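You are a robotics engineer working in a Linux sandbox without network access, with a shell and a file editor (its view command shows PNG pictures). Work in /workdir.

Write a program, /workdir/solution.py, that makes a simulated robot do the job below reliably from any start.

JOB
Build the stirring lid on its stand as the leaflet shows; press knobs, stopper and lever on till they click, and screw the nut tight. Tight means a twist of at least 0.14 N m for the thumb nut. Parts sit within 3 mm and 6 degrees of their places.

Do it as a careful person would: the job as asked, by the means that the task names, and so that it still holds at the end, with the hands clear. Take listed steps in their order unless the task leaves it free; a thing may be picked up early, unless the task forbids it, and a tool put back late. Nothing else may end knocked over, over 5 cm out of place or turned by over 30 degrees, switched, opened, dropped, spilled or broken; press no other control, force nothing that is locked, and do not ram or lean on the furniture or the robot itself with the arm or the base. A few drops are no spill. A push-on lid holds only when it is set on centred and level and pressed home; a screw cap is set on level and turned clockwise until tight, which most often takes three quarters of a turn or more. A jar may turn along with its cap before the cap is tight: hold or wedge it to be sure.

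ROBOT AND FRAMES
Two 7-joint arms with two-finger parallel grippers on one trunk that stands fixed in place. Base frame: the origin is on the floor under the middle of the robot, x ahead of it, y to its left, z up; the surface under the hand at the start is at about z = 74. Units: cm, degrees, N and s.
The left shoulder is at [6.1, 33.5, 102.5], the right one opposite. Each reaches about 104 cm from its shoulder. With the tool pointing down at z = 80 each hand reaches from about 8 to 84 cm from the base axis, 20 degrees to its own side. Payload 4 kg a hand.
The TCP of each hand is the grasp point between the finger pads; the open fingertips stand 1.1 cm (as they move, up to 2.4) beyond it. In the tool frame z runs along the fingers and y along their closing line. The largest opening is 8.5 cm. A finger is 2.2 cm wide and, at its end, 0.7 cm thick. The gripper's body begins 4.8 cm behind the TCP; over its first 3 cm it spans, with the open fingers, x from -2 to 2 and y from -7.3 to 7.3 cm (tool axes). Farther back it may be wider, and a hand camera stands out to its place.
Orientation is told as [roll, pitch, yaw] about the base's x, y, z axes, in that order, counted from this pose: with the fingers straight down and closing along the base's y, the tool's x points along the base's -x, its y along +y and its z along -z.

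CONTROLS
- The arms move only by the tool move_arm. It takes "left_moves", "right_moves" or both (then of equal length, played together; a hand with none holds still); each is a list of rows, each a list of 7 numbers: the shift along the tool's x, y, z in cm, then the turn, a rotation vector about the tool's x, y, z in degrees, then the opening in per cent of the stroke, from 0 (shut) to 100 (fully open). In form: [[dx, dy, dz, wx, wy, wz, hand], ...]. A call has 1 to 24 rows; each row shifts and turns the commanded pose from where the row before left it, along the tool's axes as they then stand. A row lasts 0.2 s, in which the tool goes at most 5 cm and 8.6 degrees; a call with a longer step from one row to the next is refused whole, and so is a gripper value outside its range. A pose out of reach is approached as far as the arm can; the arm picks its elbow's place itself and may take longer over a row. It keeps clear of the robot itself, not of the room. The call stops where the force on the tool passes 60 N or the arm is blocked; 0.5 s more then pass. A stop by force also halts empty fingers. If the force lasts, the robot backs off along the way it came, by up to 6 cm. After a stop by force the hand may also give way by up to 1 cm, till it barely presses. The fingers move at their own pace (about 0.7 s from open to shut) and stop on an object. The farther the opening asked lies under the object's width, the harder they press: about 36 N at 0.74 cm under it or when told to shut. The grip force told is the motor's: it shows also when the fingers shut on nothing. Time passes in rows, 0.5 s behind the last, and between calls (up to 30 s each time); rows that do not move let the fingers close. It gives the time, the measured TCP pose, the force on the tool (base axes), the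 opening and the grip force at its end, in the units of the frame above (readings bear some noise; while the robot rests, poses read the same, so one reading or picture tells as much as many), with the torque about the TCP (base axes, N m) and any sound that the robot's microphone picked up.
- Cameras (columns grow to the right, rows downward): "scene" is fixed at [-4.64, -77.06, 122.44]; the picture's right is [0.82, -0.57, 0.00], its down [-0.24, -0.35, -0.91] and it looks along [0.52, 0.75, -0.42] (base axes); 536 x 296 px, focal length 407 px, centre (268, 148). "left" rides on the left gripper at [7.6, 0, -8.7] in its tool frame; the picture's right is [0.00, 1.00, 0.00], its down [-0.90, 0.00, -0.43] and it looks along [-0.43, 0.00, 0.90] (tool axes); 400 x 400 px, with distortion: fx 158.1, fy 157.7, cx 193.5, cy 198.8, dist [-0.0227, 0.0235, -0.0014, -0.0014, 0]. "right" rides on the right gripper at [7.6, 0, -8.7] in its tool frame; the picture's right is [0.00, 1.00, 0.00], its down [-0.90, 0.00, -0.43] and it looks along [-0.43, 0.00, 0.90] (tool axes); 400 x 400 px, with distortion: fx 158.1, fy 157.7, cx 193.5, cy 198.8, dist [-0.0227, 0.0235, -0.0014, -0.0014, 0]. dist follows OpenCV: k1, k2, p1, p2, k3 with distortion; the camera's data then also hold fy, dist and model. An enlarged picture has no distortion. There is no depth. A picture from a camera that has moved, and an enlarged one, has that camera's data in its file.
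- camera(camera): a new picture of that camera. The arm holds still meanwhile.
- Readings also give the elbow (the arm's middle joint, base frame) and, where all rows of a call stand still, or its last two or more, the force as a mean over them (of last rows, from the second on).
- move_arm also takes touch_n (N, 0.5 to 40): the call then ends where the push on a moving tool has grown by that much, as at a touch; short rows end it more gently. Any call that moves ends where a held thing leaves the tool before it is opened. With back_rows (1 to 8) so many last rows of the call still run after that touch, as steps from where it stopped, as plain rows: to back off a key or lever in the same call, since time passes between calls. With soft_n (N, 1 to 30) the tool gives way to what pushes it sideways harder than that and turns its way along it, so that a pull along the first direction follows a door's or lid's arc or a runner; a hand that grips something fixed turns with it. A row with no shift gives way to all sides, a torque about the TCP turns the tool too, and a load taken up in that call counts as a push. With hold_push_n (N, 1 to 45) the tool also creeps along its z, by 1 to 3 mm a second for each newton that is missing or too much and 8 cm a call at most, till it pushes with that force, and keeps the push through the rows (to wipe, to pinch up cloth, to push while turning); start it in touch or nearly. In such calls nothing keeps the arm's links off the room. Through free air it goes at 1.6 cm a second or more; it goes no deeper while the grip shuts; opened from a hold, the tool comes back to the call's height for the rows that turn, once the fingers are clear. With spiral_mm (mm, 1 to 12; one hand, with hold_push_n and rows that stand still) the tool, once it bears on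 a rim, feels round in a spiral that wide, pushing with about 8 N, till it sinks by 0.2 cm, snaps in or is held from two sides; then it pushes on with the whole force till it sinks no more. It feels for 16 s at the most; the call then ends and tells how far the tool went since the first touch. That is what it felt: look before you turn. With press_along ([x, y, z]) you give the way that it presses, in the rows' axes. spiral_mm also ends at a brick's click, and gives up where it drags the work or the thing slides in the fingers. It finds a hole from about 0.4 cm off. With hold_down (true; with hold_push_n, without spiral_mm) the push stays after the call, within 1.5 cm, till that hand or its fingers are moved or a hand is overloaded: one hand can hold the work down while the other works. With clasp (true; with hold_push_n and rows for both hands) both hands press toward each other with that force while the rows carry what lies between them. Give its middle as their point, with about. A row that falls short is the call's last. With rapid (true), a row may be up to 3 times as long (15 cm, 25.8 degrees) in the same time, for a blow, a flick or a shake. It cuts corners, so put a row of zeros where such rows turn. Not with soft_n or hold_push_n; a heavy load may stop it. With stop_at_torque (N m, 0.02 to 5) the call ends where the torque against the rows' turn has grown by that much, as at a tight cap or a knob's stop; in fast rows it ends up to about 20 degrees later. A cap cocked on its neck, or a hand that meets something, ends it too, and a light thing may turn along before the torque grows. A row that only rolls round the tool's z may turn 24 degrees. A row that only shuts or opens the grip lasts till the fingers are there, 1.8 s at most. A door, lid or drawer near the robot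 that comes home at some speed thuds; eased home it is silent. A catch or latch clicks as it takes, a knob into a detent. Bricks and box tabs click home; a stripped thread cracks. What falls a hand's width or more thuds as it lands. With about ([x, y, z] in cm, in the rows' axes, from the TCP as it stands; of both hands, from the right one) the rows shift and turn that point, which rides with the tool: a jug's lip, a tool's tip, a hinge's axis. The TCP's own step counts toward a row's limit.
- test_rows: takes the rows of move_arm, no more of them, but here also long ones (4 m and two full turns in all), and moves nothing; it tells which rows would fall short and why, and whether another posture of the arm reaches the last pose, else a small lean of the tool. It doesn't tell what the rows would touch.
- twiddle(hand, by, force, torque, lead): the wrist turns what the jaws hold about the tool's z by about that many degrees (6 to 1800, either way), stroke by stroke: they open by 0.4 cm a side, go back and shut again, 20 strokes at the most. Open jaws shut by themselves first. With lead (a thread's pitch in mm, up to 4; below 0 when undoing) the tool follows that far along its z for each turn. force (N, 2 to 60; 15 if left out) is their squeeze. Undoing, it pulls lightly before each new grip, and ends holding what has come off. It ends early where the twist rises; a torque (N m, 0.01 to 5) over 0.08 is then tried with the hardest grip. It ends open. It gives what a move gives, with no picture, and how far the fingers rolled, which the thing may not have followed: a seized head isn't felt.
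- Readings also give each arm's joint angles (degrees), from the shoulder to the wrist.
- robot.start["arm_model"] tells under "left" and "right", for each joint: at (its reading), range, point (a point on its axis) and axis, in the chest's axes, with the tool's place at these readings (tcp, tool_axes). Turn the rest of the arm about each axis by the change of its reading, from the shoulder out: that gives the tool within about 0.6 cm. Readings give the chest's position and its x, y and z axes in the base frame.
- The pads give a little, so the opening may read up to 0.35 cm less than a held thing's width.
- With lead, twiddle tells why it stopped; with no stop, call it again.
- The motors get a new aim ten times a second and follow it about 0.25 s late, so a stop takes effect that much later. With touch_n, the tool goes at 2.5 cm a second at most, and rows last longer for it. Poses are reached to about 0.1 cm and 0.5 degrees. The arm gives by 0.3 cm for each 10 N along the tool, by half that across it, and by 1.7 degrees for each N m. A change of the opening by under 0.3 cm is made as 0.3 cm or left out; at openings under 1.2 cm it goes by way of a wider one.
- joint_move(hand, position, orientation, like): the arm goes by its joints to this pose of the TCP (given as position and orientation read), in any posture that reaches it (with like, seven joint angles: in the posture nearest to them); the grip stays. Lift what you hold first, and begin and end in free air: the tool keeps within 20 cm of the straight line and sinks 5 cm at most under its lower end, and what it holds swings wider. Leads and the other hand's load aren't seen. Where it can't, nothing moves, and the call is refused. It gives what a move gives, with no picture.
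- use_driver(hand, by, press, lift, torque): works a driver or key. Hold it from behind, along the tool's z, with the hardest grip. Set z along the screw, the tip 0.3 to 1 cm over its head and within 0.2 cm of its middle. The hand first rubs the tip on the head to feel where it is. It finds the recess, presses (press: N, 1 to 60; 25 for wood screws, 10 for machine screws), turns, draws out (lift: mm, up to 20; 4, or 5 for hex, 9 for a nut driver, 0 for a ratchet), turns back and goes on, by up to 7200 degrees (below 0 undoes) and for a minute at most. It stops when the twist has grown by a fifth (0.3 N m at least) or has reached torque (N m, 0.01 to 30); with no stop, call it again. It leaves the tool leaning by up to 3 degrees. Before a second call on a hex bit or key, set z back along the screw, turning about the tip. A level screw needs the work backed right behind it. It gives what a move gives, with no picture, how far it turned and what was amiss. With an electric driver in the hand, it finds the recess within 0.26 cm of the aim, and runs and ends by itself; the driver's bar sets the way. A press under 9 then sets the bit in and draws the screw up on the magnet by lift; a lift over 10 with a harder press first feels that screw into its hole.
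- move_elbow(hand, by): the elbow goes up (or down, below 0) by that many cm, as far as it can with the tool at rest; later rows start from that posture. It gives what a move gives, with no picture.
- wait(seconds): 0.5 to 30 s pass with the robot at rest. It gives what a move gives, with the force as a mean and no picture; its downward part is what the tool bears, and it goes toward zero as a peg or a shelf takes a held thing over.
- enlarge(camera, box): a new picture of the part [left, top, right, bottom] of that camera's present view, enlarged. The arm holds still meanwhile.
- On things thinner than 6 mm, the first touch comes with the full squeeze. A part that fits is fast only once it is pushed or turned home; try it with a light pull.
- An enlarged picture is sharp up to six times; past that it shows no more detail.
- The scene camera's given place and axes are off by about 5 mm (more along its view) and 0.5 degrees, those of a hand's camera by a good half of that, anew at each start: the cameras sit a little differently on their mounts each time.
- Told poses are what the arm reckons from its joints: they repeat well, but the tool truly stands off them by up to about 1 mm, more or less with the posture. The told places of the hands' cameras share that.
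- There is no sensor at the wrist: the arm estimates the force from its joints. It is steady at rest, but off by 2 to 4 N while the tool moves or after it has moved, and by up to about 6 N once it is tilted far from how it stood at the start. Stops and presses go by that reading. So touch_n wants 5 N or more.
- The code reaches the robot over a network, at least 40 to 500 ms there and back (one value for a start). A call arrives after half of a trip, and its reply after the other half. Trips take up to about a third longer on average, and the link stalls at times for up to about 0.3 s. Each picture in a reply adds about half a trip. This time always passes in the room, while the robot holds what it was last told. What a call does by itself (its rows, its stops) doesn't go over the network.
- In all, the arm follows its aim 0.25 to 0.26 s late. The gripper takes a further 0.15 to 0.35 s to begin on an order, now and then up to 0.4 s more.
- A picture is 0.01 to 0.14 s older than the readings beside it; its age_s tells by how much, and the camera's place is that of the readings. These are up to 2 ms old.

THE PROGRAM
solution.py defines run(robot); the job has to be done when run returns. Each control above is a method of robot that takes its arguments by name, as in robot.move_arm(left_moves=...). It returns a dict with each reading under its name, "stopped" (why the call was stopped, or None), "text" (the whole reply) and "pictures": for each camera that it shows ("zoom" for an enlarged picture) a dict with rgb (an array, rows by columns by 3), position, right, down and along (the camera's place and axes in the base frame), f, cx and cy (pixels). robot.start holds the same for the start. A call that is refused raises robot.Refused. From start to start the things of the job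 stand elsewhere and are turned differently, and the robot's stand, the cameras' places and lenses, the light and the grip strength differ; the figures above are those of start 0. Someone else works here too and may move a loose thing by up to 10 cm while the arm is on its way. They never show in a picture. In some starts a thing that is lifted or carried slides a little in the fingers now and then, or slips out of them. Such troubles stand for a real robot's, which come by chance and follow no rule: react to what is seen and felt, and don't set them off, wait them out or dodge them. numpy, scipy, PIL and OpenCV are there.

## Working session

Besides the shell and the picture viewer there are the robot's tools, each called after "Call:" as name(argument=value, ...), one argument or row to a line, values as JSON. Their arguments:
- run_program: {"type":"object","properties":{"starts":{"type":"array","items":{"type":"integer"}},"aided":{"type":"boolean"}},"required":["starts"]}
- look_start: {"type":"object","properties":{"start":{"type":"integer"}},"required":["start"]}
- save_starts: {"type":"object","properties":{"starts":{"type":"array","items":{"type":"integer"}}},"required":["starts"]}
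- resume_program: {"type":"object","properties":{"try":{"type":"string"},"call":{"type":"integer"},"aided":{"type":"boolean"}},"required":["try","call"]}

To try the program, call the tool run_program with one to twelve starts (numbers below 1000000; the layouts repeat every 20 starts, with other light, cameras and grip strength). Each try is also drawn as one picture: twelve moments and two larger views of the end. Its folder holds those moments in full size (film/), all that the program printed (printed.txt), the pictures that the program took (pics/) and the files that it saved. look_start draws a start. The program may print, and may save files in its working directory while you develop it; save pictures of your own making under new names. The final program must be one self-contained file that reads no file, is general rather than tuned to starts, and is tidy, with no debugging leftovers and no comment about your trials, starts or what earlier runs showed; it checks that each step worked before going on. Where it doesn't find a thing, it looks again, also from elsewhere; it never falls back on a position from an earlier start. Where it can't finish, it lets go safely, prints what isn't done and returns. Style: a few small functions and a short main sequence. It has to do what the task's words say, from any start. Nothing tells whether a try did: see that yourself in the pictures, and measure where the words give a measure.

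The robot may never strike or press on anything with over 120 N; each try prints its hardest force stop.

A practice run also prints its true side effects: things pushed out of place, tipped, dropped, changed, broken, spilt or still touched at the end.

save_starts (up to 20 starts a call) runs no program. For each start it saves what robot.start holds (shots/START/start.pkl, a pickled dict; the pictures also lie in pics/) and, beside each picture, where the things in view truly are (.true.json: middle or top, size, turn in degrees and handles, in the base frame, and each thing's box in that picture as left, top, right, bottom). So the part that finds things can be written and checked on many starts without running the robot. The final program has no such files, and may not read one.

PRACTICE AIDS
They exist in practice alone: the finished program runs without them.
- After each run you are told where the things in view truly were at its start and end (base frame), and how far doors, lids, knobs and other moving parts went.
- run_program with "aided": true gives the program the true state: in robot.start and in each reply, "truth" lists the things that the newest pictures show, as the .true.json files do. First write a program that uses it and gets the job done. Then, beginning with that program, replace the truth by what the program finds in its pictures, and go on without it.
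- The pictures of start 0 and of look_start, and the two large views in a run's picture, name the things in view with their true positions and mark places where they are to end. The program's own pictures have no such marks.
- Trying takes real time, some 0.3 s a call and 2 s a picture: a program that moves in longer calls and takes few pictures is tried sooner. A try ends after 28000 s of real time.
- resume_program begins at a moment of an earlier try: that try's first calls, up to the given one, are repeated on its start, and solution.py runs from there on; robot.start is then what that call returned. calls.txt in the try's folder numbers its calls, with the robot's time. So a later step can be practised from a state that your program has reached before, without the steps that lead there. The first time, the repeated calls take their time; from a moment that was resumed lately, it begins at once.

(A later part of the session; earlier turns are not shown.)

View /workdir/v/a.png

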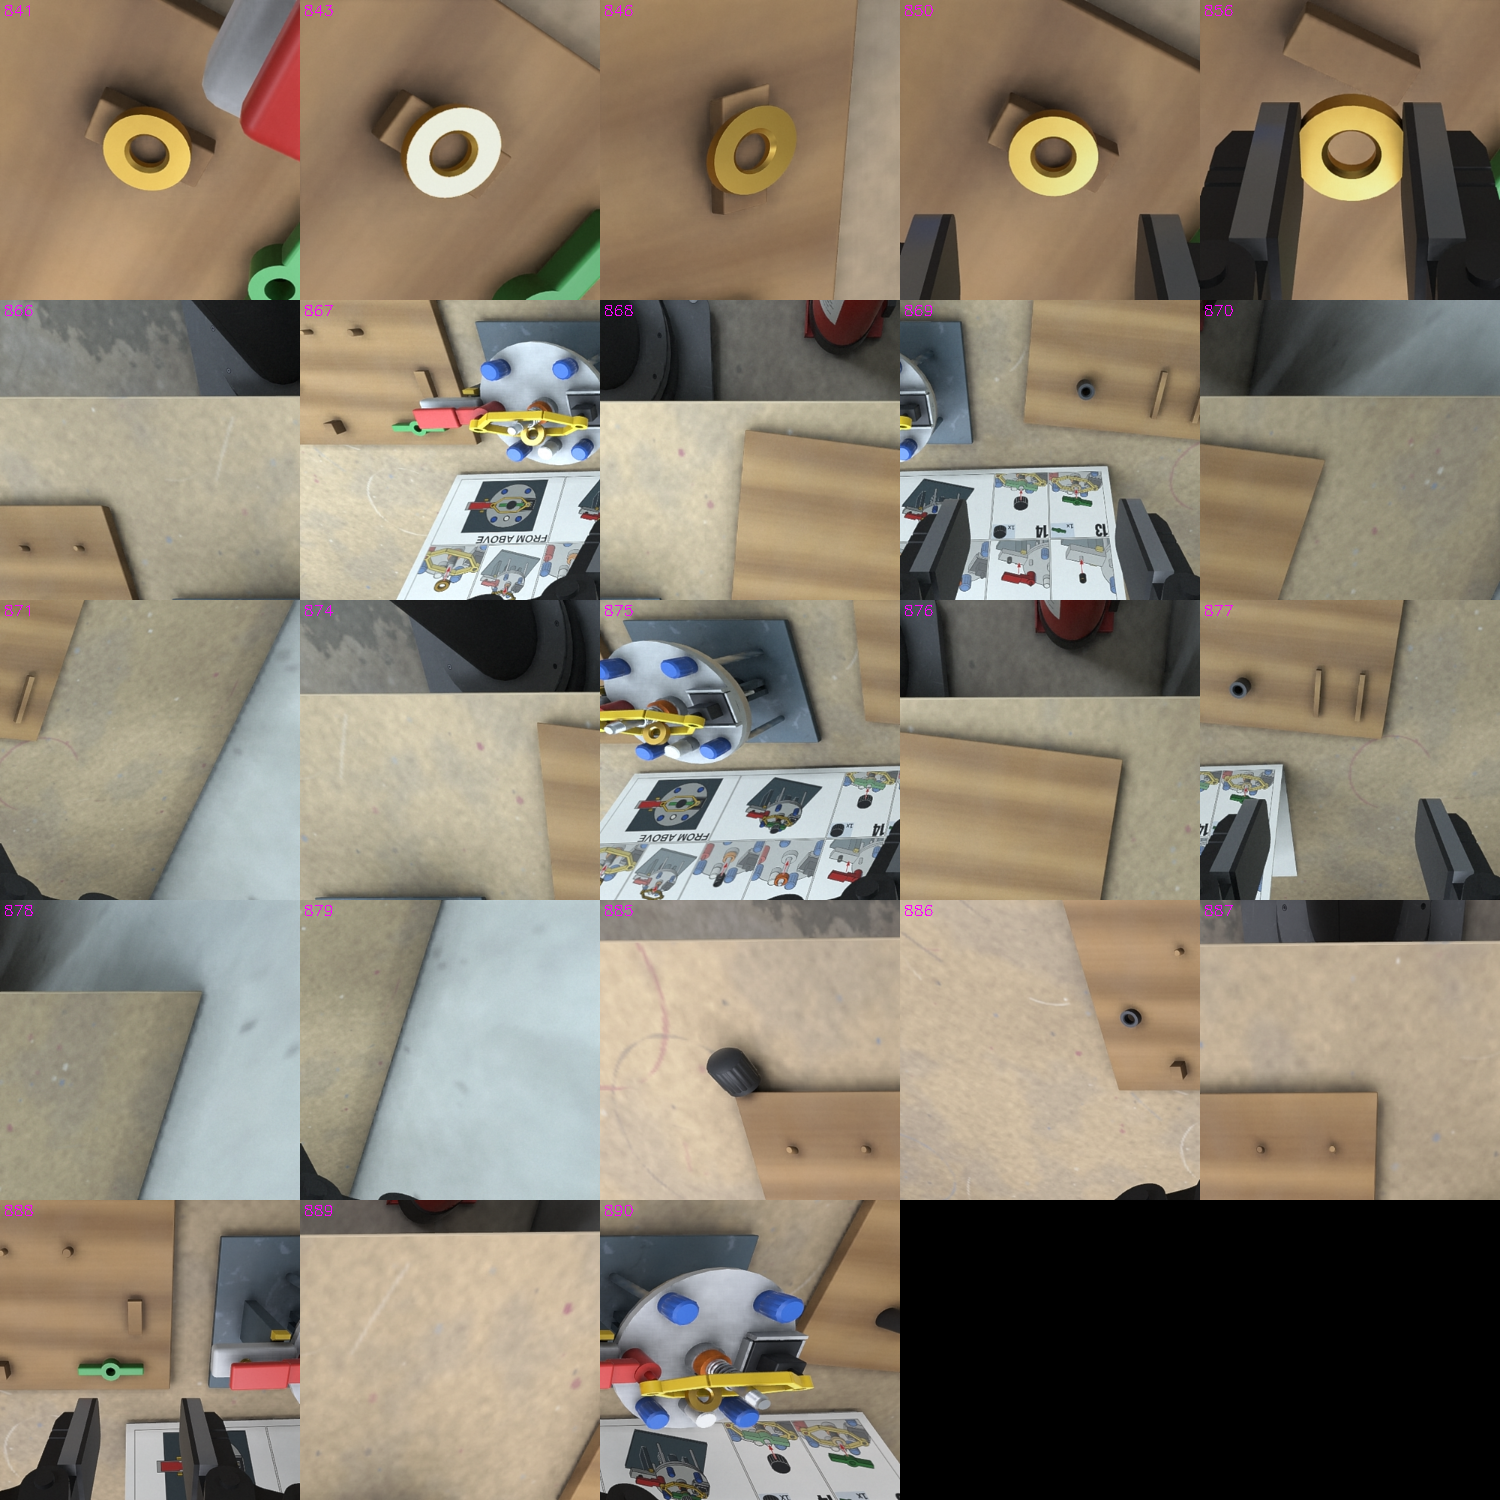

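```bash
cd /workdir && cat src/i_plan.py src/g_move.py
```

```text
# --------------------------------------------------------------------------------------- planning

Reach = collections.namedtuple("Reach", "cost part opening")
Plan = collections.namedtuple("Plan", "cost arm grasp width start end play", defaults=[0.45])


@functools.cache
def grasps(kind):
    """All ways to lay the pads on a kind of part: poses of the tool in its frame, widths, and how poor each hold is."""
    grid = np.array(list(itertools.product((-0.8, -0.4, 0, 0.4, 0.8), repeat=3)))
    depths = [*np.arange(-0.3, 0.75, 0.1), 0.14, 1.0, 1.5]
    beyond, aside = np.array(list(itertools.product(depths, np.arange(-0.9, 1, 0.15)))).T
    tools, widths, costs = [], [], []
    for (middle, axis, width, half), side, pitch in itertools.product(kind.grips, (0, 180), range(0, 360, 15)):
        facing = shift(*middle) @ swing(Y, axis) @ turn(Z, side) @ turn(Y, pitch)
        patch = (grid * half) @ facing[:3, :3]
        inside = np.minimum(1.1 - abs(patch[:, :1] - aside), beyond - patch[:, 2:])
        covered, deepest = np.mean(inside > 0, axis=0), inside.max(axis=0)
        cost = 2 * (1 - covered) + 1.5 * np.clip(0.7 - deepest, 0, None) + 0.4 * abs(aside) + 0.05 * beyond
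        good = (covered > 0.35) & (deepest > 0.28)
        moved = np.repeat(facing[None], good.sum(), axis=0)
        moved[:, :3, 3] = apply(facing, np.column_stack([aside, 0 * aside, beyond - fingertip(width)])[good])
        tools.append(moved)
        widths.append(np.full(len(moved), width))
        off_best = 0.8 * (width != kind.grips[0][2]) + 0.3 * np.linalg.norm(np.subtract(middle, kind.grips[0][0]))
        costs.append(cost[good] + off_best)
    return np.concatenate(tools), np.concatenate(widths), np.concatenate(costs)


def openings(kind, grasp, width):
    """The openings from which the hand can close on a part and meet it nowhere else, each with a penalty."""
    points = apply(inverse(grasp), np.vstack([kind.shape.corners, kind.shape.skin]))
    points[:, 1] = abs(points[:, 1])
    for opening, penalty in ((width + 1.2, 0.0), (max(width + 0.6, 1.4), 0.5)):
        boxes = np.vstack([*hand_boxes(width + 0.25), *hand_boxes(opening)])
        if not ((points[:, None] > boxes[:, 0] - 0.07) & (points[:, None] < boxes[:, 1] + 0.07)).all(axis=2).any():
            yield opening, penalty


def tilt_costs(parts, tools, limit, scale, steepest):
    """For each grasp on each pose of a part: the cost of the hand's lean, and of the slope along which it closes."""
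    ups = parts[:, 2, :3].T
    tilt, slope = np.degrees(np.arccos(np.clip(-tools[:, :3, 2] @ ups, -1, 1))), abs(tools[:, :3, 1] @ ups)
    return np.where((tilt < limit) & (slope < steepest), (tilt / scale) ** 2 + 8 * slope, np.inf)


def clear_reaches(relief, kind, parts, costs, grasp, width, own=None):
    """Those poses of a part in which the hand has room to close on it, the cheapest first.

    For a low part the fingertips, whose corners are rounded, may at a price come all but down on the top it lies on.
    The part's `own` relief keeps them from coming down on an overhang of it.
    """
    parts, costs = parts[np.isfinite(costs)], costs[np.isfinite(costs)]
    tools, found = parts @ grasp, []
    under = relief.gaps(tools, hand_points(width)[0], Relief.EXACT)
    least = np.tile([0.1, 0.3, 0.5], (len(tools), 1))
    if kind in LOW_PARTS:
        least[:, 0] = 0.03 - 0.5 * (abs(tools[:, 2, 0]) + abs(tools[:, 2, 2]) - 1)
    for opening, penalty in openings(kind, grasp, width) if (under > least[:, 0]).any() else ():
        hand, clear = hand_points(round(opening, 1)), under > least[:, 0]
        for points, margin, gap in zip(hand, (Relief.TIGHT, Relief.EASY, Relief.EASY), least.T):
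            clear[clear] = relief.gaps(tools[clear], points, margin) > gap[clear]
        if own:
            clear[clear] = own.gaps(tools[clear], hand[0], Relief.EXACT) > 0
        narrow = clear.copy()
        narrow[clear] = relief.gaps(tools[clear], hand[2], Relief.LOOSE) < 0.8
        clear[narrow] = relief.gaps(tools[narrow], hand_points(round(opening, 1), 0.7)[2], Relief.EASY) > 0.5
        cramped = sum(relief.gaps(tools[clear], hand[0], margin) < 0.1 for margin in (Relief.EASY, Relief.LOOSE))
        totals = (costs + penalty + 3.0 * (under < 0.1) + 6.0 * narrow)[clear] + np.array([0, 0.15, 1.2])[cramped]
        found += [Reach(cost, part, opening) for cost, part in zip(totals, parts[clear])]
    return sorted(found, key=lambda reach: reach.cost)


def handiest(arm, reaches, grasp, lift, known):
    """The reach that suits an arm best, with the cost of its posture added, and more if it cannot rise freely."""
    best = Reach(np.inf, None, None)
    for reach in reaches:
        if reach.cost >= best.cost:
            break
        tool = reach.part @ grasp
        key = (arm.side, *np.rint(tool[:3, :3] * 20).flat, *np.rint(tool[:3, 3] / 2))
        if key not in known:
            postures = [arm.posture(tool), arm.posture(raised(tool, lift))]
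            known[key] = 0.4 * max(posture[1] for posture in postures) if all(postures) else np.inf
            known[key] += 2.0 * (all(postures) and not arm.posture(raised(tool, lift + 6)))
        best = min(best, reach._replace(cost=reach.cost + known[key]), key=lambda reach: reach.cost)
    return best


def plan_move(bench, thing, goals, lean, lift, centred=False, stand_in=None):
    """The best way to take a part to one of some poses, with the hand leaning no more than so far there, or None."""
    kind, pose, relief = (stand_in or thing).kind, (stand_in or thing).pose, bench.relief(thing)
    tools, widths, costs = grasps(kind)
    if centred:
        costs = np.where(np.linalg.norm(tools[:, :2, 3], axis=1) < 0.01, costs, np.inf)
    if kind.round and abs(pose[2, 2]) < 0.999:
        pose = pose @ turn(Z, heading(pose[2, :2]))
    starts, ends = pose @ kind.symmetries, np.concatenate([goal @ kind.symmetries for goal in goals])
    axes = tools[:, :3, :3].round(3).reshape(-1, 9)
    _, first, facing = np.unique(axes, axis=0, return_index=True, return_inverse=True)
    taking = tilt_costs(starts, tools[first], 68, 45, 0.22 if kind.round else 0.5)
    leaving = tilt_costs(ends, tools[first], lean, 0.6 * lean, 0.22)
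    bounds = costs + (taking.min(axis=1) + leaving.min(axis=1))[facing]
    best, known, patience, own = Plan(np.inf, *[None] * 5), {}, 80, Relief([thing], 0.0)
    for n in np.argsort(bounds):
        if bounds[n] >= best.cost or patience == 0:
            break
        takes = clear_reaches(relief, kind, starts, taking[facing[n]], tools[n], widths[n], own)
        leaves = takes and clear_reaches(relief, kind, ends, leaving[facing[n]], tools[n], widths[n])
        for arm in bench.arms if leaves else ():
            start, end = handiest(arm, takes, tools[n], 4.0, known), handiest(arm, leaves, tools[n], lift, known)
            if costs[n] + start.cost + end.cost < best.cost:
                best = Plan(costs[n] + start.cost + end.cost, arm, tools[n], widths[n], start, end)
        patience -= bool(leaves and best.arm)
    return best if best.arm else None


def plan_seating(bench, thing, seat):
    """A way to take a part as it lies straight to its seat, or None; the nut is held on the hand's own axis."""
    lean = {NUT: 5, PADDLE: 48}.get(thing.kind, 22)
    return plan_move(bench, thing, [bench.seat_pose(seat)], lean, seat.lead + 2.5, centred=thing.kind is NUT)


def free_spots(bench, thing):
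    """Places on the bare table in front of the stand with the most room round them."""
    nearest = min(-13.5, -8.0 - thing.shape.radius)
    spots = bench.one(STAND).pose[:3, 3] + [(ahead, aside, 0) for ahead in (nearest, -17) for aside in (0, 4, -4, 8)]
    round_about = np.array([(x, y, 0) for x in np.arange(-5, 5.1) for y in np.arange(-5, 5.1)])
    filled = bench.relief(thing).height(spots[:, None] + round_about, Relief.LOOSE) > bench.table + 0.3
    room = np.where(filled, np.linalg.norm(round_about, axis=1), 5.0).min(axis=1).clip(None, 5.0)
    return spots[np.argsort(-room, kind="stable")[:3]]


def stances(kind):
    """Groups of ways to set a part down, the handiest first: upright, or else with its top toward the robot."""
    lengthwise, any_way = (0, 30, 150, 180, 210, 330), range(0, 360, 30)
    for tilt in (tilt for tilt in kind.stands if tilt[2, 2] > 0.5):
        for yaws in ([[0] if tilt[2, 2] > 0.99 else any_way] if kind.round else [lengthwise, any_way]):
            yield [turn(Z, yaw) @ tilt for yaw in yaws]
    for yaws in ((165, 180, 195), any_way):
        yield [turn(Z, yaw - heading(tilt[:3, 2])) @ tilt for tilt in kind.stands if tilt[2, 2] < 0.5 for yaw in yaws]


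def plan_regrasp(bench, thing):
    """A way to set a part down on the bare table for a better hold, or None."""
    kind, spots = thing.kind, free_spots(bench, thing)
    for turns, spot in itertools.product(filter(None, stances(kind)), spots):
        goals = [placed(pose, spot - foot(kind.shape, pose)) for pose in turns]
        plan = plan_move(bench, thing, goals, 68, 3.0)
        if plan:
            return plan
    return None


def plan_rough(bench, thing):
    """A way to pinch a part anyhow and bring it into the open, where it lies too cramped for a proper hold."""
    base = foot(thing.shape, thing.pose)
    corners = apply(thing.pose, thing.shape.corners) - base
    radius, height = np.linalg.norm(corners[:, :2], axis=1).max(), corners[:, 2].max()
    lump = Thing(turned(thing.kind.name, [rod("white", radius, 0, height)], 2 * radius, (0, height)), shift(*base))
    goals = [shift(*spot) for spot in free_spots(bench, thing)]
    plan = radius < 3.6 and plan_move(bench, thing, goals, 40, 3.0, stand_in=lump)
    if not plan:
        raise Trouble(f"the {thing.kind.name} lies where it cannot be taken")
    own = inverse(plan.start.part) @ thing.pose
    return plan._replace(grasp=inverse(own) @ plan.grasp, play=2 * radius - 0.5,
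                         start=plan.start._replace(part=thing.pose), end=plan.end._replace(part=plan.end.part @ own))


# ------------------------------------------------------------------------------------ moving about

TOOL_TURNS = np.array([turn(Z, yaw) @ turn(Y, pitch) @ DOWN
                       for yaw in range(0, 360, 15) for pitch in (0, -15, 15, -30, 30)])
# Ways out of a pose: how far the hand rises, and what share of its lean it gives up as it draws away from the trunk.
EXITS = [*itertools.product((0, 1.5, 3, 5, 8, 11, 15, 20, 26), [0]), *itertools.product((3, 8), (0.4, 0.8))]


class Bench:
    """The two arms, and what is known of the things on the table."""

    def __init__(self, robot):
        readings = dict(robot.start)
        self.arms = [Arm(robot, side, readings) for side in ("left", "right")]
        self.table, self.unseen = 74.0, 15.0
        self.things, self.reliefs = [], {}

    def seat_pose(self, seat):
        return self.one(seat.base).pose @ seat.pose

    def all(self, kind):
        return [thing for thing in self.things if thing.kind is kind]

    def one(self, kind):
        return self.all(kind)[0]

    def around(self, *without):
        return [thing for thing in self.things if thing.pose is not None and thing not in without]

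    def loose(self):
        return [thing for thing in self.around() if thing.kind not in FIXTURES and not thing.fitted]

    def blockers(self, *without):
        held = [(arm.held.shape, arm.pose @ arm.hold) for arm in self.arms if arm.held and arm.held not in without]
        return [(thing.shape, thing.pose) for thing in self.around(*without)] + held

    def relief(self, *without):
        """The heights of all but some things; until the parts are known, room is kept for the tallest."""
        things = self.around(*without)
        key = (self.table + self.unseen, *[thing.pose.tobytes() for thing in things])
        if key not in self.reliefs:
            self.reliefs = {key: Relief(things, key[0])}
        return self.reliefs[key]

    def headroom(self, arm, tools):
        """How far the hand and its load stay over everything, at each of some poses."""
        points = [*hand_points(round(arm.width, 1))]
        if arm.held:
            points.append(apply(arm.hold, arm.held.shape.corners[::3]))
        return self.relief().gaps(np.asarray(tools), np.vstack(points), Relief.LOOSE)


def raised(pose, height):
    return shift(z=height) @ pose


def park(bench, arm):
    """Brings a hand high up on its own side; tells if it is there."""
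    home = shift(38, 46 * arm.outward, bench.table + 38)
    for _ in range(3):
        if distance(arm.pose, home) > 3:
            poses = [home @ turn(Z, yaw) @ DOWN for yaw in range(0, 360, 20)]
            go(bench, arm, min(filter(arm.posture, poses), key=lambda pose: arm.posture(pose)[1]))
    return distance(arm.pose, home) <= 3


def gets_to(bench, arm, goal):
    """Brings a hand to a pose, with the other one out of the way; tells if it got there."""
    if not park(bench, bench.arms[arm is bench.arms[0]]):
        return False
    if go(bench, arm, goal) or (park(bench, arm) and go(bench, arm, goal)):
        return True
    arm.shunned.append(goal)
    return False


def travel(bench, arm, goal):
    if not gets_to(bench, arm, goal):
        raise Trouble("the hand does not get to a pose")


def exits(bench, arm, pose):
    """Yields the poses over a pose that a hand can reach and in which it is clear of everything, each with its cost."""
    lean = difference(pose, about(pose[:3, 3], swing(pose[:3, 2], -Z)) @ pose)
    for lift, share in EXITS:
        way = [shift(5 * share * done, 0, lift * done) @ stepped(pose, share * done * lean)
               for done in np.linspace(0, 1, 8 if share else 2)]
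        room = bench.headroom(arm, way)
        if room[-1] > 1.2 and room.min() >= min(room[0], 1.0) and (not lift or arm.posture(way[-1])):
            yield lift + 60 * share + 20 * sum(not arm.posture(between) for between in way[1:-1]), way[-1]


def go(bench, arm, goal, straight=False):
    """Rises as far as the way needs, crosses over, and comes straight down on the goal; tells if it got there."""
    final = arm.posture(goal)
    if final is None:
        return False
    cross = cross_straight if straight or abs(final[0] - arm.reading("joint angles")).max() < 35 else cross_by_joints
    ways = itertools.product(exits(bench, arm, arm.pose), exits(bench, arm, goal))
    for (_, up), (_, over) in sorted(ways, key=lambda way: way[0][0] + way[1][0]):
        if cross(bench, arm, up, over, goal):
            miss = difference(arm.pose, goal)
            return np.linalg.norm(miss[:3]) < 0.5 and np.linalg.norm(miss[3:]) < 3
    return False


def cross_straight(bench, arm, up, over, goal):
    """Goes up, over and down to a goal in straight lines; tells whether that way was clear."""
    way = difference(up, over)
    if bench.headroom(arm, [stepped(up, way * share) for share in np.linspace(0, 1, 30)]).min() < 1.0:
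        return False
    arm.move(*[corner for corner, end in ((up, arm.pose), (over, goal)) if distance(corner, end) > 0.2], goal)
    return True


def cross_by_joints(bench, arm, up, over, goal):
    """Goes up, swings over by the joints in short stages, and comes down; tells whether that way was clear."""
    first, last = arm.kinematics.follow(arm.reading("joint angles"), up), arm.posture(over)[0]
    room = bench.headroom(arm, [arm.kinematics.pose(joints) for joints in np.linspace(first, last, 40)])
    if room.min() < 1.0 or room[8:-8].min() < 2.0:
        return False
    if distance(arm.pose, up) > 0.2:
        arm.move(up)
    first = arm.reading("joint angles")
    stages = int((abs(last - first) / [45, 45, 45, 45, 45, 45, 110]).max()) + 1
    try:
        for joints in np.linspace(first, last, stages + 1)[1:-1]:
            arm.swing_to(arm.kinematics.pose(joints), joints)
        arm.swing_to(over, last)
        arm.move(goal)
    except Refusal:
        go(bench, arm, goal, straight=True)
    return True


def viewpoint(bench, arm, target, direction, span, yaw=None):
    """The handiest clear pose in which the camera looks at a target from a direction, or None."""
    direction = unit(np.array(direction, float))
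    sights = -direction @ TOOL_TURNS[:, :3, :3]
    ahead, aside = np.degrees([np.arctan2(-sights[:, 0], sights[:, 2]), np.arcsin(sights[:, 1])])
    options = []
    for tool in TOOL_TURNS[(ahead > -10) & (ahead < 27) & (abs(aside) < 35)]:
        turning = difference(arm.pose, tool)[3:] if yaw is None else wrapped(heading(-tool[:3, 0]) - yaw)
        for extra in (0, 3, 6, 10):
            pose = placed(tool, target + (span + extra) * direction - tool[:3, :3] @ CAMERA[:3, 3])
            options.append((np.linalg.norm(turning) / 50 + angle(tool[:3, 2], -Z) / 25 + extra / 3, pose))
    best = np.inf, None
    for cost, pose in sorted(options, key=lambda option: option[0]):
        posture = cost < best[0] and bench.headroom(arm, [pose])[0] > 1.5 and arm.posture(pose)
        if posture and cost + posture[1] < best[0]:
            best = cost + posture[1], pose
    return best[1]


def look_from(bench, arm, target, radius, directions, span):
    """Pictures of a target from those of the directions that the hand can take."""
    views = []
    for direction in directions:
        pose = viewpoint(bench, arm, target, direction, span)
        if pose is not None and gets_to(bench, arm, pose):
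            views.append(arm.look(target, radius))
    return views
```

```bash
cd /workdir && cat src/h_survey.py src/e_parts.py
```

```text
# --------------------------------------------------------------------------------------- surveying

# Places to search from: how far ahead of the stand, and how far to its left.
LOOKOUTS = [(-10, -16), (-10, -32), (-10, 16), (-10, 32), (-16, -8),
            (-4, -44), (-16, -44), (-16, 8), (-4, 44), (-4, -2)]
# Heights over the table at which a part may lie: on a board, on the lid, and on the tip of the shaft.
FLOORS = (1.0, 9.2, 13.8)


def camera_over(bench, x, y, height, yaw=0.0):
    """The pose of a hand, fingers down, that has its camera at a height over a spot of the table."""
    return shift(x, y, bench.table + height) @ turn(Z, yaw) @ DOWN @ shift(*-CAMERA[:3, 3])


def oblongs(view, colour, level, size):
    """Poses of the patches of a colour, at a height, that have about the size of an oblong."""
    ticks = np.arange(15, 80, 0.25), np.arange(-70, 70, 0.25)
    grid = np.stack(np.meshgrid(*ticks, level, indexing="ij"), axis=-1)[:, :, 0]
    mask = (sample(view.likeness(colour), view.project(grid)) > 0.4) & view.shows(grid, through_fingers=True)
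    mask = cv2.morphologyEx(mask.astype(np.uint8), cv2.MORPH_OPEN, np.ones((3, 3)))
    for gap in (1, 7):
        closed = cv2.morphologyEx(mask, cv2.MORPH_CLOSE, np.ones((gap, gap)))
        for contour in cv2.findContours(closed, cv2.RETR_EXTERNAL, cv2.CHAIN_APPROX_SIMPLE)[0]:
            middle, sides, yaw = cv2.minAreaRect(grid[contour[:, 0, 1], contour[:, 0, 0], :2].astype(np.float32))
            for quarter in range(4):
                if abs(np.roll(sides, quarter) - size).max() < 2.6:
                    yield shift(*middle) @ turn(Z, yaw + 90 * quarter)


def find_fixture(bench, kind, views, skew=180):
    """Finds the stand or a board by the slab that it has on the table, turned no more than so far."""
    slab = kind.shape.pieces[0]
    low, high = slab.corners.min(axis=0), slab.corners.max(axis=0)
    found = [(IDENTITY, 0.0)]
    for view in views:
        for pose in oblongs(view, slab.colour, bench.table + high[2], (high - low)[:2]):
            pose = pose @ shift(*-(low + high)[:2] / 2, bench.table)
            if abs(heading(pose[:3, 0])) <= skew:
                found.append(fit(kind.shape, pose, views, np.multiply(SLIDING, 2), None, 1.5, bench.blockers()))
    pose, share = max(found, key=lambda pair: pair[1])
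    if share > 0.45:
        bench.things.append(Thing(kind, pose))
    return share > 0.45


def find_leaflet(bench, views):
    """Finds the leaflet behind the stand, so that the hands keep off it."""
    behind = shift(*bench.one(STAND).pose[:3, 3]) @ shift(11.5)
    tries = [fit(LEAFLET.shape, behind @ shift(y=aside) @ turn(Z, yaw), views, (3, 3, 0.001, 0.01, 0.01, 8), reach=2.0)
             for aside in (-6, -3, 0, 3, 6) for yaw in (-5, 5)]
    bench.things = [thing for thing in bench.things if thing.kind is not LEAFLET]
    bench.things.append(Thing(LEAFLET, max(tries, key=lambda pair: pair[1])[0]))


def find_stand(bench):
    """Looks for the stand from one place after another."""
    for arm, x, y in zip(bench.arms * 2, (40, 40, 32, 32), (8, -5, 22, -20)):
        gets_to(bench, arm, camera_over(bench, x, y, 45))
        view = arm.panorama()
        if find_fixture(bench, STAND, [view]):
            return find_leaflet(bench, [view])
    raise Trouble("the stand is not to be seen")


def fingertip_views(bench, arm):
    """Pictures of those fingertips that stand out against the bare table."""
    eye, found = (arm.pose @ CAMERA)[:3, 3], []
    for tip in apply(arm.pose, [(1, 4.5 * side, 0) for side in PAIR]):
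        behind = eye + (tip - eye) * (bench.table - eye[2]) / (tip[2] - eye[2])
        ahead, aside, _ = behind - bench.one(STAND).pose[:3, 3]
        if -21 < ahead < 8 and abs(aside) > 13:
            found.append(arm.look(tip, 1))
    return found


def calibrate(bench, arm):
    """Finds how a camera sits on its hand, and its colour cast, from pictures of the stand and of the fingers."""
    stand = bench.one(STAND)
    target, views, tips = apply(stand.pose, [0, 0, 4]), [], []
    for yaw, *lean in ((0, 0, -0.5), (0, 0, 0.5), (45, -0.5, 0), (90, -0.3, 0), (165, 0.1, 0), (270, -0.3, 0.1)):
        pose = viewpoint(bench, arm, target, (*lean, 1), 25, yaw * arm.outward)
        if pose is not None and gets_to(bench, arm, pose):
            views.append(arm.look(target, 12))
            tips += fingertip_views(bench, arm)
    if len(views) < 3 or fit_mount(arm, stand, views, tips) < 0.3:
        raise Trouble(f"the {arm.side} camera does not make out the stand")


def fit_mount(arm, stand, views, tips):
    """Lays the stand and the fingers on the pictures by moving the camera on its hand; gives the share that agrees."""
    first, step = stand.pose, np.zeros(15)
    plate = apply(first, [[(x, y, 1.0) for x in np.linspace(-6, 9, 12) for y in (-6, 6)]])
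    colour = np.median(np.hstack([sample(view.smooth, view.project(plate)) for view in views])[0], axis=0)
    arm.balance = np.array([0.92, 1.0, 1.065]) * colour[1] / colour
    for extra, rise, reach in (([], 0.05, 1.2), ([], 0.05, 0.6), (tips, 0.15, 0.25), (tips, 0.15, 0.2)):
        def place(step):
            arm.skew = turn(step[12:])
            arm.mount = stepped(inverse(CAMERA) @ arm.skew @ CAMERA, step[:6])
            return [stepped(first, step[6:12])] * len(views) + [view.tool for view in extra]

        sightings = [(STAND.shape, view) for view in views] + [(fingers(view.width), view) for view in extra]
        spread = (0.25, 0.25, 0.4, 0.3, 0.3, 0.3, 1, 1, rise, 0.01, 0.01, 5, 0.15, 0.15, 0.4)
        step, share = adjust(sightings, place, spread, reach, step=step)
    stand.pose = place(step)[0]
    return share


def overlook(bench, arm, offsets, height):
    """Panoramas of an arm's side of the table, from places ahead of the stand and outward of it."""
    views, (x, y) = [], bench.one(STAND).pose[:2, 3]
    for ahead, outward in offsets:
        for yaw in (0, 15, -15, 30, -30):
            pose = camera_over(bench, x + ahead, y + outward * arm.outward, height, yaw)
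            if arm.posture(pose) and bench.headroom(arm, [pose])[0] > 1.5 and gets_to(bench, arm, pose):
                views.append(arm.panorama())
                break
    return views


def taken(bench, kind, point):
    """Whether a point is off the table, or filled by the leaflet or a known part; the link may lie round a part."""
    behind = apply(inverse(bench.one(LEAFLET).pose), point)
    if behind[0] < -42 or abs(behind[1]) > 58 or behind[0] > (0.5 * behind[2] if abs(behind[1]) < 22 else 12):
        return True
    parts = bench.loose() + [thing for thing in bench.around(*bench.all(PADDLE)) if thing.fitted]
    return kind is not LINK and any(piece.holds(apply(inverse(thing.pose), point), 0.3)
                                    for thing in parts for piece in thing.shape.pieces)


def sightings(bench, kind, views, floor):
    """Yields the pose and the share of each likely sight of a kind of part that lies about as high as a floor."""
    rise, blockers = kind.shape.patch * Z, bench.blockers(*bench.all(SMALL_BOARD), *bench.all(LARGE_BOARD))
    level = floor + kind.shape.middle[2] + rise[2]
    spots = [(point, point - rise) for point in candidates(kind, views, level, blockers)]
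    if kind is PADDLE:
        in_holder = [apply(board.pose, (*PADDLE_HOLDER, 8.0)) for board in bench.all(LARGE_BOARD)]
        spots = [(point, point) for point in in_holder + candidates(kind, views, floor, blockers)[:4]] + spots
    for point, middle in itertools.islice((spot for spot in spots if not taken(bench, kind, spot[0])), 8):
        seeing = sorted((view for view in views if view.shows(point[None])[0]),
                        key=lambda view: angle(view.camera[:3, 3] - point, Z))
        if seeing:
            yield recognise(kind, middle, seeing[:2], bench.relief(), bench.blockers())


def take_stock(bench, views, kinds, floor):
    """Looks through panoramas for the parts whose places are not known."""
    for kind in kinds:
        wanted, doubtful = [thing for thing in bench.all(kind) if thing.pose is None], []
        for pose, share in sightings(bench, kind, views, floor) if wanted else ():
            if share < 0.55:
                doubtful.append((pose, share))
            elif not taken(bench, kind, apply(pose, kind.shape.middle)):
                wanted.pop().pose = pose
            if not wanted:
                break
        for pose, share in sorted(doubtful, key=lambda pair: -pair[1]):
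            if wanted and share > 0.3 and not taken(bench, kind, apply(pose, kind.shape.middle)):
                wanted.pop().pose = pose


def overview(bench, arm):
    """Panoramas of all that lies on an arm's side of the stand, from higher up on the side of the large parts."""
    return overlook(bench, arm, ((-10, 16), (-10, 32)), 35 + 5 * arm.outward)


def survey(bench):
    """Finds the stand, sets the cameras right by it, and finds the boards, the leaflet and the parts."""
    find_stand(bench)
    views = []
    for arm, board in zip(bench.arms, (LARGE_BOARD, SMALL_BOARD)):
        calibrate(bench, arm)
        bench.table = bench.one(STAND).pose[2, 3]
        side = overview(bench, arm)
        if not find_fixture(bench, board, side, 45):
            find_fixture(bench, board, overlook(bench, arm, ((-14, 22), (-4, 28)), 45), 45)
        views += side
    find_leaflet(bench, views)
    bench.things += [Thing(seat.kind) for seat in SEATS]
    bench.unseen = 0.0
    take_stock(bench, views, PLAINEST_FIRST, bench.table + FLOORS[0])


def restock(bench):
    """Looks over the table again for loose parts that have been moved."""
    views = [view for arm in bench.arms for view in overview(bench, arm)]
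    doubted = {thing: thing.pose for thing in bench.loose()
               if fit(thing.shape, thing.pose, views, SLIDING, blockers=bench.blockers(thing))[1] < 0.3}
    for thing in doubted:
        thing.pose = None
    take_stock(bench, views, PLAINEST_FIRST, bench.table + FLOORS[0])
    for thing, pose in doubted.items():
        if thing.pose is None and not taken(bench, thing.kind, apply(pose, thing.shape.middle)):
            thing.pose = pose


def search(bench, thing):
    """Looks for a part near where it was, all over the table and on the stand; yields whenever it seems found."""
    x, y = bench.one(STAND).pose[:2, 3]
    near = [] if thing.pose is None else [(min(thing.middle[0] - x - 4, -4), thing.middle[1] - y)]
    for ahead, aside in near + LOOKOUTS:
        thing.pose = None
        for arm in sorted(bench.arms, key=lambda arm: -arm.outward * (y + aside)):
            views = overlook(bench, arm, [(ahead, (aside + side) * arm.outward) for side in (-6, 6)], 32)
            if len(views) == 2:
                for floor in FLOORS if abs(aside) < 8 else FLOORS[:1]:
                    take_stock(bench, views, [thing.kind], bench.table + floor)
                break
        if thing.pose is not None:
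            yield
    thing.pose = None


def look_round(bench, arm, thing):
    """Close pictures of a part from several sides; none if the hand does not get to two of them."""
    radius, span = thing.shape.radius + 2.0, 17 + thing.shape.radius
    views = look_from(bench, arm, thing.middle, radius, [(-0.1, 0.6, 1), (-0.55, 0, 1), (-0.1, -0.6, 1)], span)
    if len(views) < 2:
        views += look_from(bench, arm, thing.middle, radius, [(0, 0, 1), (0.4, 0, 1)], span)
    return views if len(views) > 1 else []


def examine(bench, arm, thing):
    """Finds just how a loose part lies; tells whether it is still there."""
    kind, views = thing.kind, look_round(bench, arm, thing)
    if not views:
        return False
    pose, share = recognise(kind, thing.middle, views, bench.relief(thing), bench.blockers(thing))
    if share < (0.58 if kind is LID else 0.35):
        return False
    thing.pose = pose
    if kind.hole and not hole_is_down(bench, arm, thing, views):
        thing.pose = pose @ kind.flip
    return True


def hole_is_down(bench, arm, thing, views):
    """Looks at the ends of a part until it is plain whether the hole is in the end taken for its underside."""
    axis = unit(thing.pose[:3, 2] * [1, 1, 0])
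    for side, veer in itertools.product((0, 25, -25), (0, 180)):
        evidence = hole_shows(thing.kind, thing.pose, views, bench.blockers(thing))
        if abs(evidence) > 0.1:
            break
        views = views + look_from(bench, arm, thing.middle, 2.0, [apply(turn(Z, side + veer), axis) + 0.9 * Z], 18)
    return evidence > 0


# ------------------------------------------------------------------------------------------ parts

class Kind:
    """What is known of a sort of thing: its shape, its symmetry, how it may lie and where to hold it.

    A grip is (middle, closing axis, width, half sizes of the touched patch); the first is the best.
    `rests` are the tilts in which it lies on a flat top, upright first; `leans` are others it may have.
    `stands` are the tilts in which the hand may set it down.
    `hole` says that only a blind hole in its underside tells its two ends apart.
    `contrast` is how well its colour stands out from the table's.
    """

    def __init__(self, name, shape, spins=1, flips=False, rests=(), leans=(), stands=(), grips=(), hole=False,
                 contrast=1.0):
        self.name, self.shape, self.grips, self.hole, self.contrast = name, shape, grips, hole, contrast
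        self.round = spins > 4
        self.rests, self.leans = [np.eye(4), *rests], list(leans)
        self.stands = stands or self.rests
        self.flip = shift(z=shape.corners[:, 2].max() + shape.corners[:, 2].min()) @ turn(X, 180)
        self.symmetries = np.array([turn(Z, 360 * spin / spins) @ flip for spin in range(spins)
                                    for flip in [np.eye(4), self.flip][:1 + flips]])

    def nearest(self, pose, other):
        """Of all poses that look like one pose, that which is turned least from another."""
        alike = pose @ self.symmetries
        pose = alike[(alike[:, :3, :3] * other[:3, :3]).sum(axis=(1, 2)).argmax()]
        return pose @ turn(Z, difference(pose, other)[5] * self.round)


def turned(name, pieces, width, band, flips=False, hole=False, **looks):
    """A round part, held by a band of its side or from end to end."""
    shape = Shape(pieces, 0.1, **looks)
    height, (low, high) = 2 * shape.middle[2], band
    return Kind(name, shape, 24, flips, hole=hole, rests=[turn(Y, tilt) for tilt in (90, 180)[:2 - flips]],
                leans=[turn(Y, tilt) for tilt in (45, 135)[:2 - flips]],
                stands=[turn(Y, tilt) for tilt in ((0, 15, 30, 90) if width > 0.85 * height else (0, 90))],
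                grips=[((0, 0, (low + high) / 2), Y, width, (0, 0, (high - low) / 2)),
                       ((0, 0, height / 2), Z, height, (width / 4, width / 4, 0))])


def pin(colour, radius, bottom, top, at=(0, 0)):
    return lathe(colour, (radius, bottom), (radius, top - 0.12), (radius - 0.08, top), at=at, sides=16)


def radial_grips(heights, width, half, yaws=range(0, 180, 30)):
    return [((0, 0, height), turn(Z, yaw)[:3, 1], width, (0, 0, half)) for height in heights for yaw in yaws]


PAIR = (-1, 1)
SIDES = [turn(X, 90), turn(X, -90), turn(X, 180)]
KNOB_PINS = [(3.0, 3.8), (-3.0, 3.8), (-3.0, -3.8), (3.0, -3.8)]
PADDLE_HOLDER = (7.7, -4.97)

STAND = Kind("stand", Shape([
    block("slate", (-7.24, 9.72), (-6.98, 6.98), (0, 1.0), 0.06), *hoop("white", 5.02, 5.75, 8.13, 8.15),
    *[block("yellow", (6.3, 7.28), (1.24 * side, 1.8 * side), (8.15, 8.9)) for side in PAIR],
    block("", (6.3, 7.28), (-1.8, 1.8), (1.0, 8.15)), rod("", 1.0, 1.0, 2.9, sides=12),
    *[block("", (2.3 * side, 3.3 * side), (-0.8, 0.8), (1.0, 4.2)) for side in PAIR],
    *[rod("", 0.3, 1.0, 7.6, (3.8 * x, 3.8 * y), 8) for x in PAIR for y in PAIR]], 0.4, creases=False))
SMALL_BOARD = Kind("board of small parts", Shape([
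    block("wood", (-10.95, 10.95), (-10.95, 10.95), (0, 1.2), 0.05), rod("dark", 0.75, 1.2, 1.95, (3.46, -7.8), 16),
    *[rod("", 0.25, 1.2, 2.05, (-7.53, y), 12) for y in (-7.8, -2.6, 2.6, 7.8)],
    rod("", 0.36, 1.2, 2.4, (-2.03, 2.6), 12), rod("", 0.26, 1.2, 2.25, (-2.03, -2.6), 12),
    block("", (1.96, 4.96), (7.2, 8.4), (1.2, 1.9)), block("", (7.77, 9.15), (-5, -4), (1.2, 2.4))],
    0.5, creases=False))
LARGE_BOARD = Kind("board of large parts", Shape([
    block("wood", (-12.7, 12.7), (-11.45, 11.45), (0, 1.2), 0.05), rod("dark", 0.88, 1.2, 3.25, PADDLE_HOLDER, 16),
    *[block("", (5.0, 10.4), (y - 0.3, y + 0.3), (1.2, 2.0)) for y in (3.45, 8.25)]], 0.5, creases=False))
LEAFLET = Kind("leaflet", Shape([block("white", (0, 0.3), (-21.3, 21.3), (z, z + 2)).moved(turn(Y, 29))
                                 for z in range(0, 34, 2)], 1.5, creases=False))

PADDLE = Kind("paddle", Shape([
    block("steel", (-3.58, 3.58), (-0.15, 0.15), (2.35, 5.2), 0.05), rod("steel", 0.6, 2.4, 5.7, sides=16),
    lathe("steel", (0.4, 12.6), (0.4, 13.3), (0.3, 13.5), sides=16), rod("", 0.39, 0, 12.7, sides=16)],
    0.15, sheen=0.3), spins=2, contrast=0.6,
    rests=[turn(X, 91.5) @ turn(Z, roll) for roll in (7, -7)] + [turn(Y, 111.4)],
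    leans=[turn(X, 100) @ turn(Z, roll) for roll in (45, -45)],
    stands=[turn(X, 90) @ turn(Z, roll) for roll in (0, 20, -20)] + [turn(Y, 105) @ turn(Z, 20)],
    grips=radial_grips([11.6], 0.8, 1.5) + radial_grips([7.8, 0.9], 0.8, 0.8, range(0, 180, 10)))
LID = Kind("lid", Shape([
    rod("white", 5.9, 0.7, 1.3, sides=48), block("white", (5.7, 11.2), (-1.1, 1.1), (0.8, 1.8), 0.1),
    rod("white", 1.1, 1.2, 2.1), rod("white", 0.7, 1.2, 2.1, (0, 3.6), 24), rod("", 4.95, 0, 0.7),
    *[pin("white", 0.3, 1.2, 2.3, at) for at in KNOB_PINS], pin("white", 0.35, 1.2, 2.5, (4.6, 0)),
    pin("white", 0.25, 1.7, 2.8, (9.2, 0)), block("dark", (-5.2, -3.2), (-1, 1), (1.89, 1.9)),
    block("", (-5.7, -2.5), (-1.5, 1.5), (1.2, 1.5)),
    *[block("", (-5.75, -2.45), (1.5 * side, 1.78 * side), (1.2, 2.3)) for side in PAIR],
    *[block("", (1.55 * side - 4.1, 1.75 * side - 4.1), (-1.4, 1.4), (1.2, 2.1)) for side in PAIR]], 0.2),
    grips=radial_grips([1.7], 2.2, 0.4) + [((9.8, 0, 1.3), Y, 2.2, (1.0, 0, 0.4))])
KNOB = turned("knob", [lathe("blue", (0.79, 0.53), (0.79, 1.73), (0.58, 1.95)), rod("blue", 0.755, 0, 0.7)],
              1.5, (0.2, 1.75), hole=True)
STOPPER = turned("stopper", [lathe("white", (0.655, 0.75), (0.655, 2.07), (0.53, 2.18)),
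                             lathe("white", (0.29, 0), (0.38, 0.16), (0.38, 0.75))], 1.3, (0.8, 2.05))
SHUTTER = Kind("shutter", Shape([
    block("dark", (-1.5, 1.5), (-1.4, 1.4), (0, 0.3)), block("dark", (-0.83, 0.83), (-0.58, 0.58), (0.2, 1.6)),
    pin("dark", 0.24, 1.5, 2.5)], 0.12), spins=2, rests=[turn(X, 117), turn(Y, 113)], leans=[turn(X, 60), turn(Y, 60)],
    stands=[IDENTITY, turn(X, 35), turn(Y, 35), turn(X, 117), turn(Y, 113)],
    grips=[((0, 0, 1.0), Y, 1.2, (0.8, 0, 0.55)), ((0, 0, 1.0), X, 1.7, (0, 0.55, 0.55)),
           ((0, 0, 0.15), Y, 2.8, (1.2, 0, 0.15)), ((0, 0, 0.15), X, 3.0, (0, 1.2, 0.15))])
SHORT_SPRING = turned("short spring", [rod("gold coil", 0.46, 0.02, 1.13)], 1.0, (0.05, 1.1), flips=True, creases=False)
LEVER = Kind("lever", Shape([
    rod("red", 0.8, 0, 2.2), pin("red", 0.245, 2.1, 3.0), block("red", (0.5, 2.37), (-0.69, 0.69), (1.21, 2.08), 0.06),
    block("red", (2.25, 5.78), (-0.88, 0.88), (1.84, 2.38), 0.06)], 0.15),
    rests=[turn(Y, 20.3), *SIDES[:2]], leans=SIDES[2:], stands=[turn(Y, 10), *SIDES[:2]],
    grips=[((0, 0, 1.2), Y, 1.6, (0, 0, 0.95)), ((2.5, 0, 1.8), X, 6.6, (0, 0.3, 0.5)),
           ((4.8, 0, 2.1), Y, 1.75, (0.9, 0, 0.27))])
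SEAL = turned("seal", [rod("orange", 0.96, 0, 0.8)], 1.9, (0, 0.8), flips=True)
LONG_SPRING = turned("long spring", [rod("steel coil", 0.64, 0.08, 1.72), rod("", 0.1, 0, 1.8, sides=4)],
                     1.4, (0.1, 1.7), flips=True, creases=False)
LINK = Kind("link frame", Shape([
    *[rod("yellow", 0.66, 0, 0.7, (4.35 * end, 0), 24) for end in PAIR],
    *[beam("yellow", (3.95 * x, 0.41 * y), (2.2 * x, 1.9 * y), 0.38, 0, 0.68) for x in PAIR for y in PAIR],
    *[beam("yellow", (-2.2, 1.9 * y), (2.2, 1.9 * y), 0.38, 0, 0.68) for y in PAIR]], 0.25),
    spins=2, flips=True, leans=[turn(X, 40), SIDES[0]],
    grips=[((x, 0, 0.35), Y, 4.2, (0.8 if x else 1.5, 0, 0.35)) for x in (0, 1.4)]
    + [((0.7, 1.9, 0.35), Y, 0.4, (1.0, 0, 0.35)), ((4.5, 0, 0.35), Y, 1.3, (0.3, 0, 0.35))])
WASHER = turned("washer", [rod("brass", 1.06, 0, 0.4)], 2.1, (0, 0.4), flips=True, sheen=0.55)
BAR = Kind("drive bar", Shape([
    rod("green", 0.9, 0, 1.0), block("green", (-2.96, 2.96), (-0.37, 0.37), (0.01, 0.99))], 0.15),
    spins=2, flips=True, leans=SIDES[:1], stands=[IDENTITY, turn(X, 40)],
    grips=[((0, 0, 0.5), Y, 1.8, (0, 0, 0.5)), ((0, 0, 0.5), X, 6.0, (0, 0.35, 0.45))])
NUT = turned("thumb nut", [lathe("dark", (1.19, 0), (1.22, 1.5), (0.85, 1.68))], 2.4, (0.1, 1.5), hole=True, sheen=0.55)

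FIXTURES = [STAND, SMALL_BOARD, LARGE_BOARD, LEAFLET]
LOW_PARTS = [SHUTTER, SHORT_SPRING, WASHER, BAR]
PLAINEST_FIRST = [LID, LINK, PADDLE, LEVER, BAR, KNOB, SEAL, WASHER, SHUTTER, NUT, STOPPER, LONG_SPRING, SHORT_SPRING]

# The leaflet's steps in their order: a part, what it goes on, its pose there, how far it slides down to it,
# whether it clicks, and which part that lies loose it covers.
Seat = collections.namedtuple("Seat", "kind base pose lead click covers", defaults=[False, None])
SEATS = [
    Seat(PADDLE, STAND, shift(z=1.0), 1.9),
    Seat(LID, STAND, shift(z=7.48), 7.0),
    *[Seat(KNOB, LID, shift(*at, 1.3), 1.0, click=True) for at in KNOB_PINS],
    Seat(STOPPER, LID, shift(0, 3.6, 1.35), 0.75, click=True),
    Seat(SHUTTER, LID, shift(-4.1, 0, 1.9), 0.4),
    Seat(SHORT_SPRING, LID, shift(9.2, 0, 1.8), 1.0),
    Seat(LEVER, LID, shift(4.6, 0, 1.3), 1.2, click=True, covers=SHORT_SPRING),
    Seat(SEAL, LID, shift(z=2.1), 4.9),
    Seat(LONG_SPRING, LID, shift(z=2.9), 4.1),
    Seat(LINK, LID, shift(0.25, 0, 3.5), 0.9, covers=SHUTTER),
    Seat(WASHER, LID, shift(z=4.7), 2.3),
    Seat(BAR, LID, shift(z=5.1), 1.9),
    Seat(NUT, LID, shift(z=6.1), 0.9)]
SEAT_OF = {seat.kind: seat for seat in SEATS}


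class Thing:
    """A thing on the table and where it was last seen."""

    def __init__(self, kind, pose=None):
        self.kind, self.shape, self.pose = kind, kind.shape, pose
        self.fitted = False

    @property
    def middle(self):
        return apply(self.pose, self.shape.middle)


def hand_boxes(width):
    """Boxes round the gripper in the tool frame: the fingertips, the knuckles, and all that is behind them."""
    half, tip = width / 2, fingertip(width)
    tips = [((-1.1, half, tip - 3.75), (1.1, half + 0.68, tip)),
            ((-0.8, half, tip - 3.75), (0.8, half + 1.35, tip - 0.45))]
    knuckles = [((-1.95, half + 0.3, tip - 7.0), (1.95, half + 3.3, tip - 3.7))]
    rest = [((-2.0, 0, -10.0), (2.0, 7.3, -4.5)), ((-5.2, 0, -13.0), (3.8, 3.8, -7.9)),
            ((3.8, 0, -11.7), (10.2, 2.0, -7.9)), ((-4.5, 0, -17.0), (8.3, 4.5, -13.0)),
            ((-4.7, 0, -37.0), (4.7, 4.7, -17.0))]
    return np.array(tips), np.array(knuckles), np.array(rest)


@functools.cache
def hand_points(width, sparsest=2.2):
    """Points over the surfaces of the fingertips, of the knuckles and of the rest of the hand."""
    def cover(boxes, spacing):
        found = []
        for low, high in boxes:
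            axes = [np.linspace(a, b, int((b - a) / spacing) + 2) for a, b in zip(low, high)]
            grid = np.stack(np.meshgrid(*axes), axis=-1).reshape(-1, 3)
            found.append(grid[((grid == low) | (grid == high)).any(axis=1)])
        return np.vstack(found + [points * [1, -1, 1] for points in found])

    return [cover(boxes, spacing) for boxes, spacing in zip(hand_boxes(width), (0.45, 0.9, sparsest))]


class Relief:
    """How high things stand over each spot of the table, as they are and widened by three margins."""

    CORNER, CELL, SIZE = np.array([5.0, -90.0]), 0.1, (1900, 950)
    EXACT, TIGHT, EASY, LOOSE = range(4)

    def __init__(self, things, table):
        self.table, exact = table, np.full(self.SIZE, table, np.float32)
        pieces = [apply(thing.pose, piece.corners) for thing in things for piece in thing.shape.pieces]
        for corners in sorted(pieces, key=lambda corners: corners[:, 2].max()):
            cells = (16 * (corners[:, :2] - self.CORNER) / self.CELL).astype(np.int32)
            cv2.fillConvexPoly(exact, cv2.convexHull(cells), float(corners[:, 2].max()), cv2.LINE_4, 4)
        self.maps = [exact, *[cv2.dilate(exact, margin) for margin in (disc(3), disc(9), np.ones((23, 23)))]]

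    def height(self, points, margin):
        cells = np.rint((points[..., :2] - self.CORNER) / self.CELL).astype(int)
        rows, columns = np.clip(cells[..., 1], 0, self.SIZE[0] - 1), np.clip(cells[..., 0], 0, self.SIZE[1] - 1)
        return self.maps[margin][rows, columns]

    def gaps(self, tools, points, margin):
        """For each pose of the tool, how far the lowest of its points is above what lies under it."""
        spread = points @ tools[:, :3, :3].transpose(0, 2, 1) + tools[:, None, :3, 3]
        return (spread[..., 2] - self.height(spread, margin)).min(axis=1)
```

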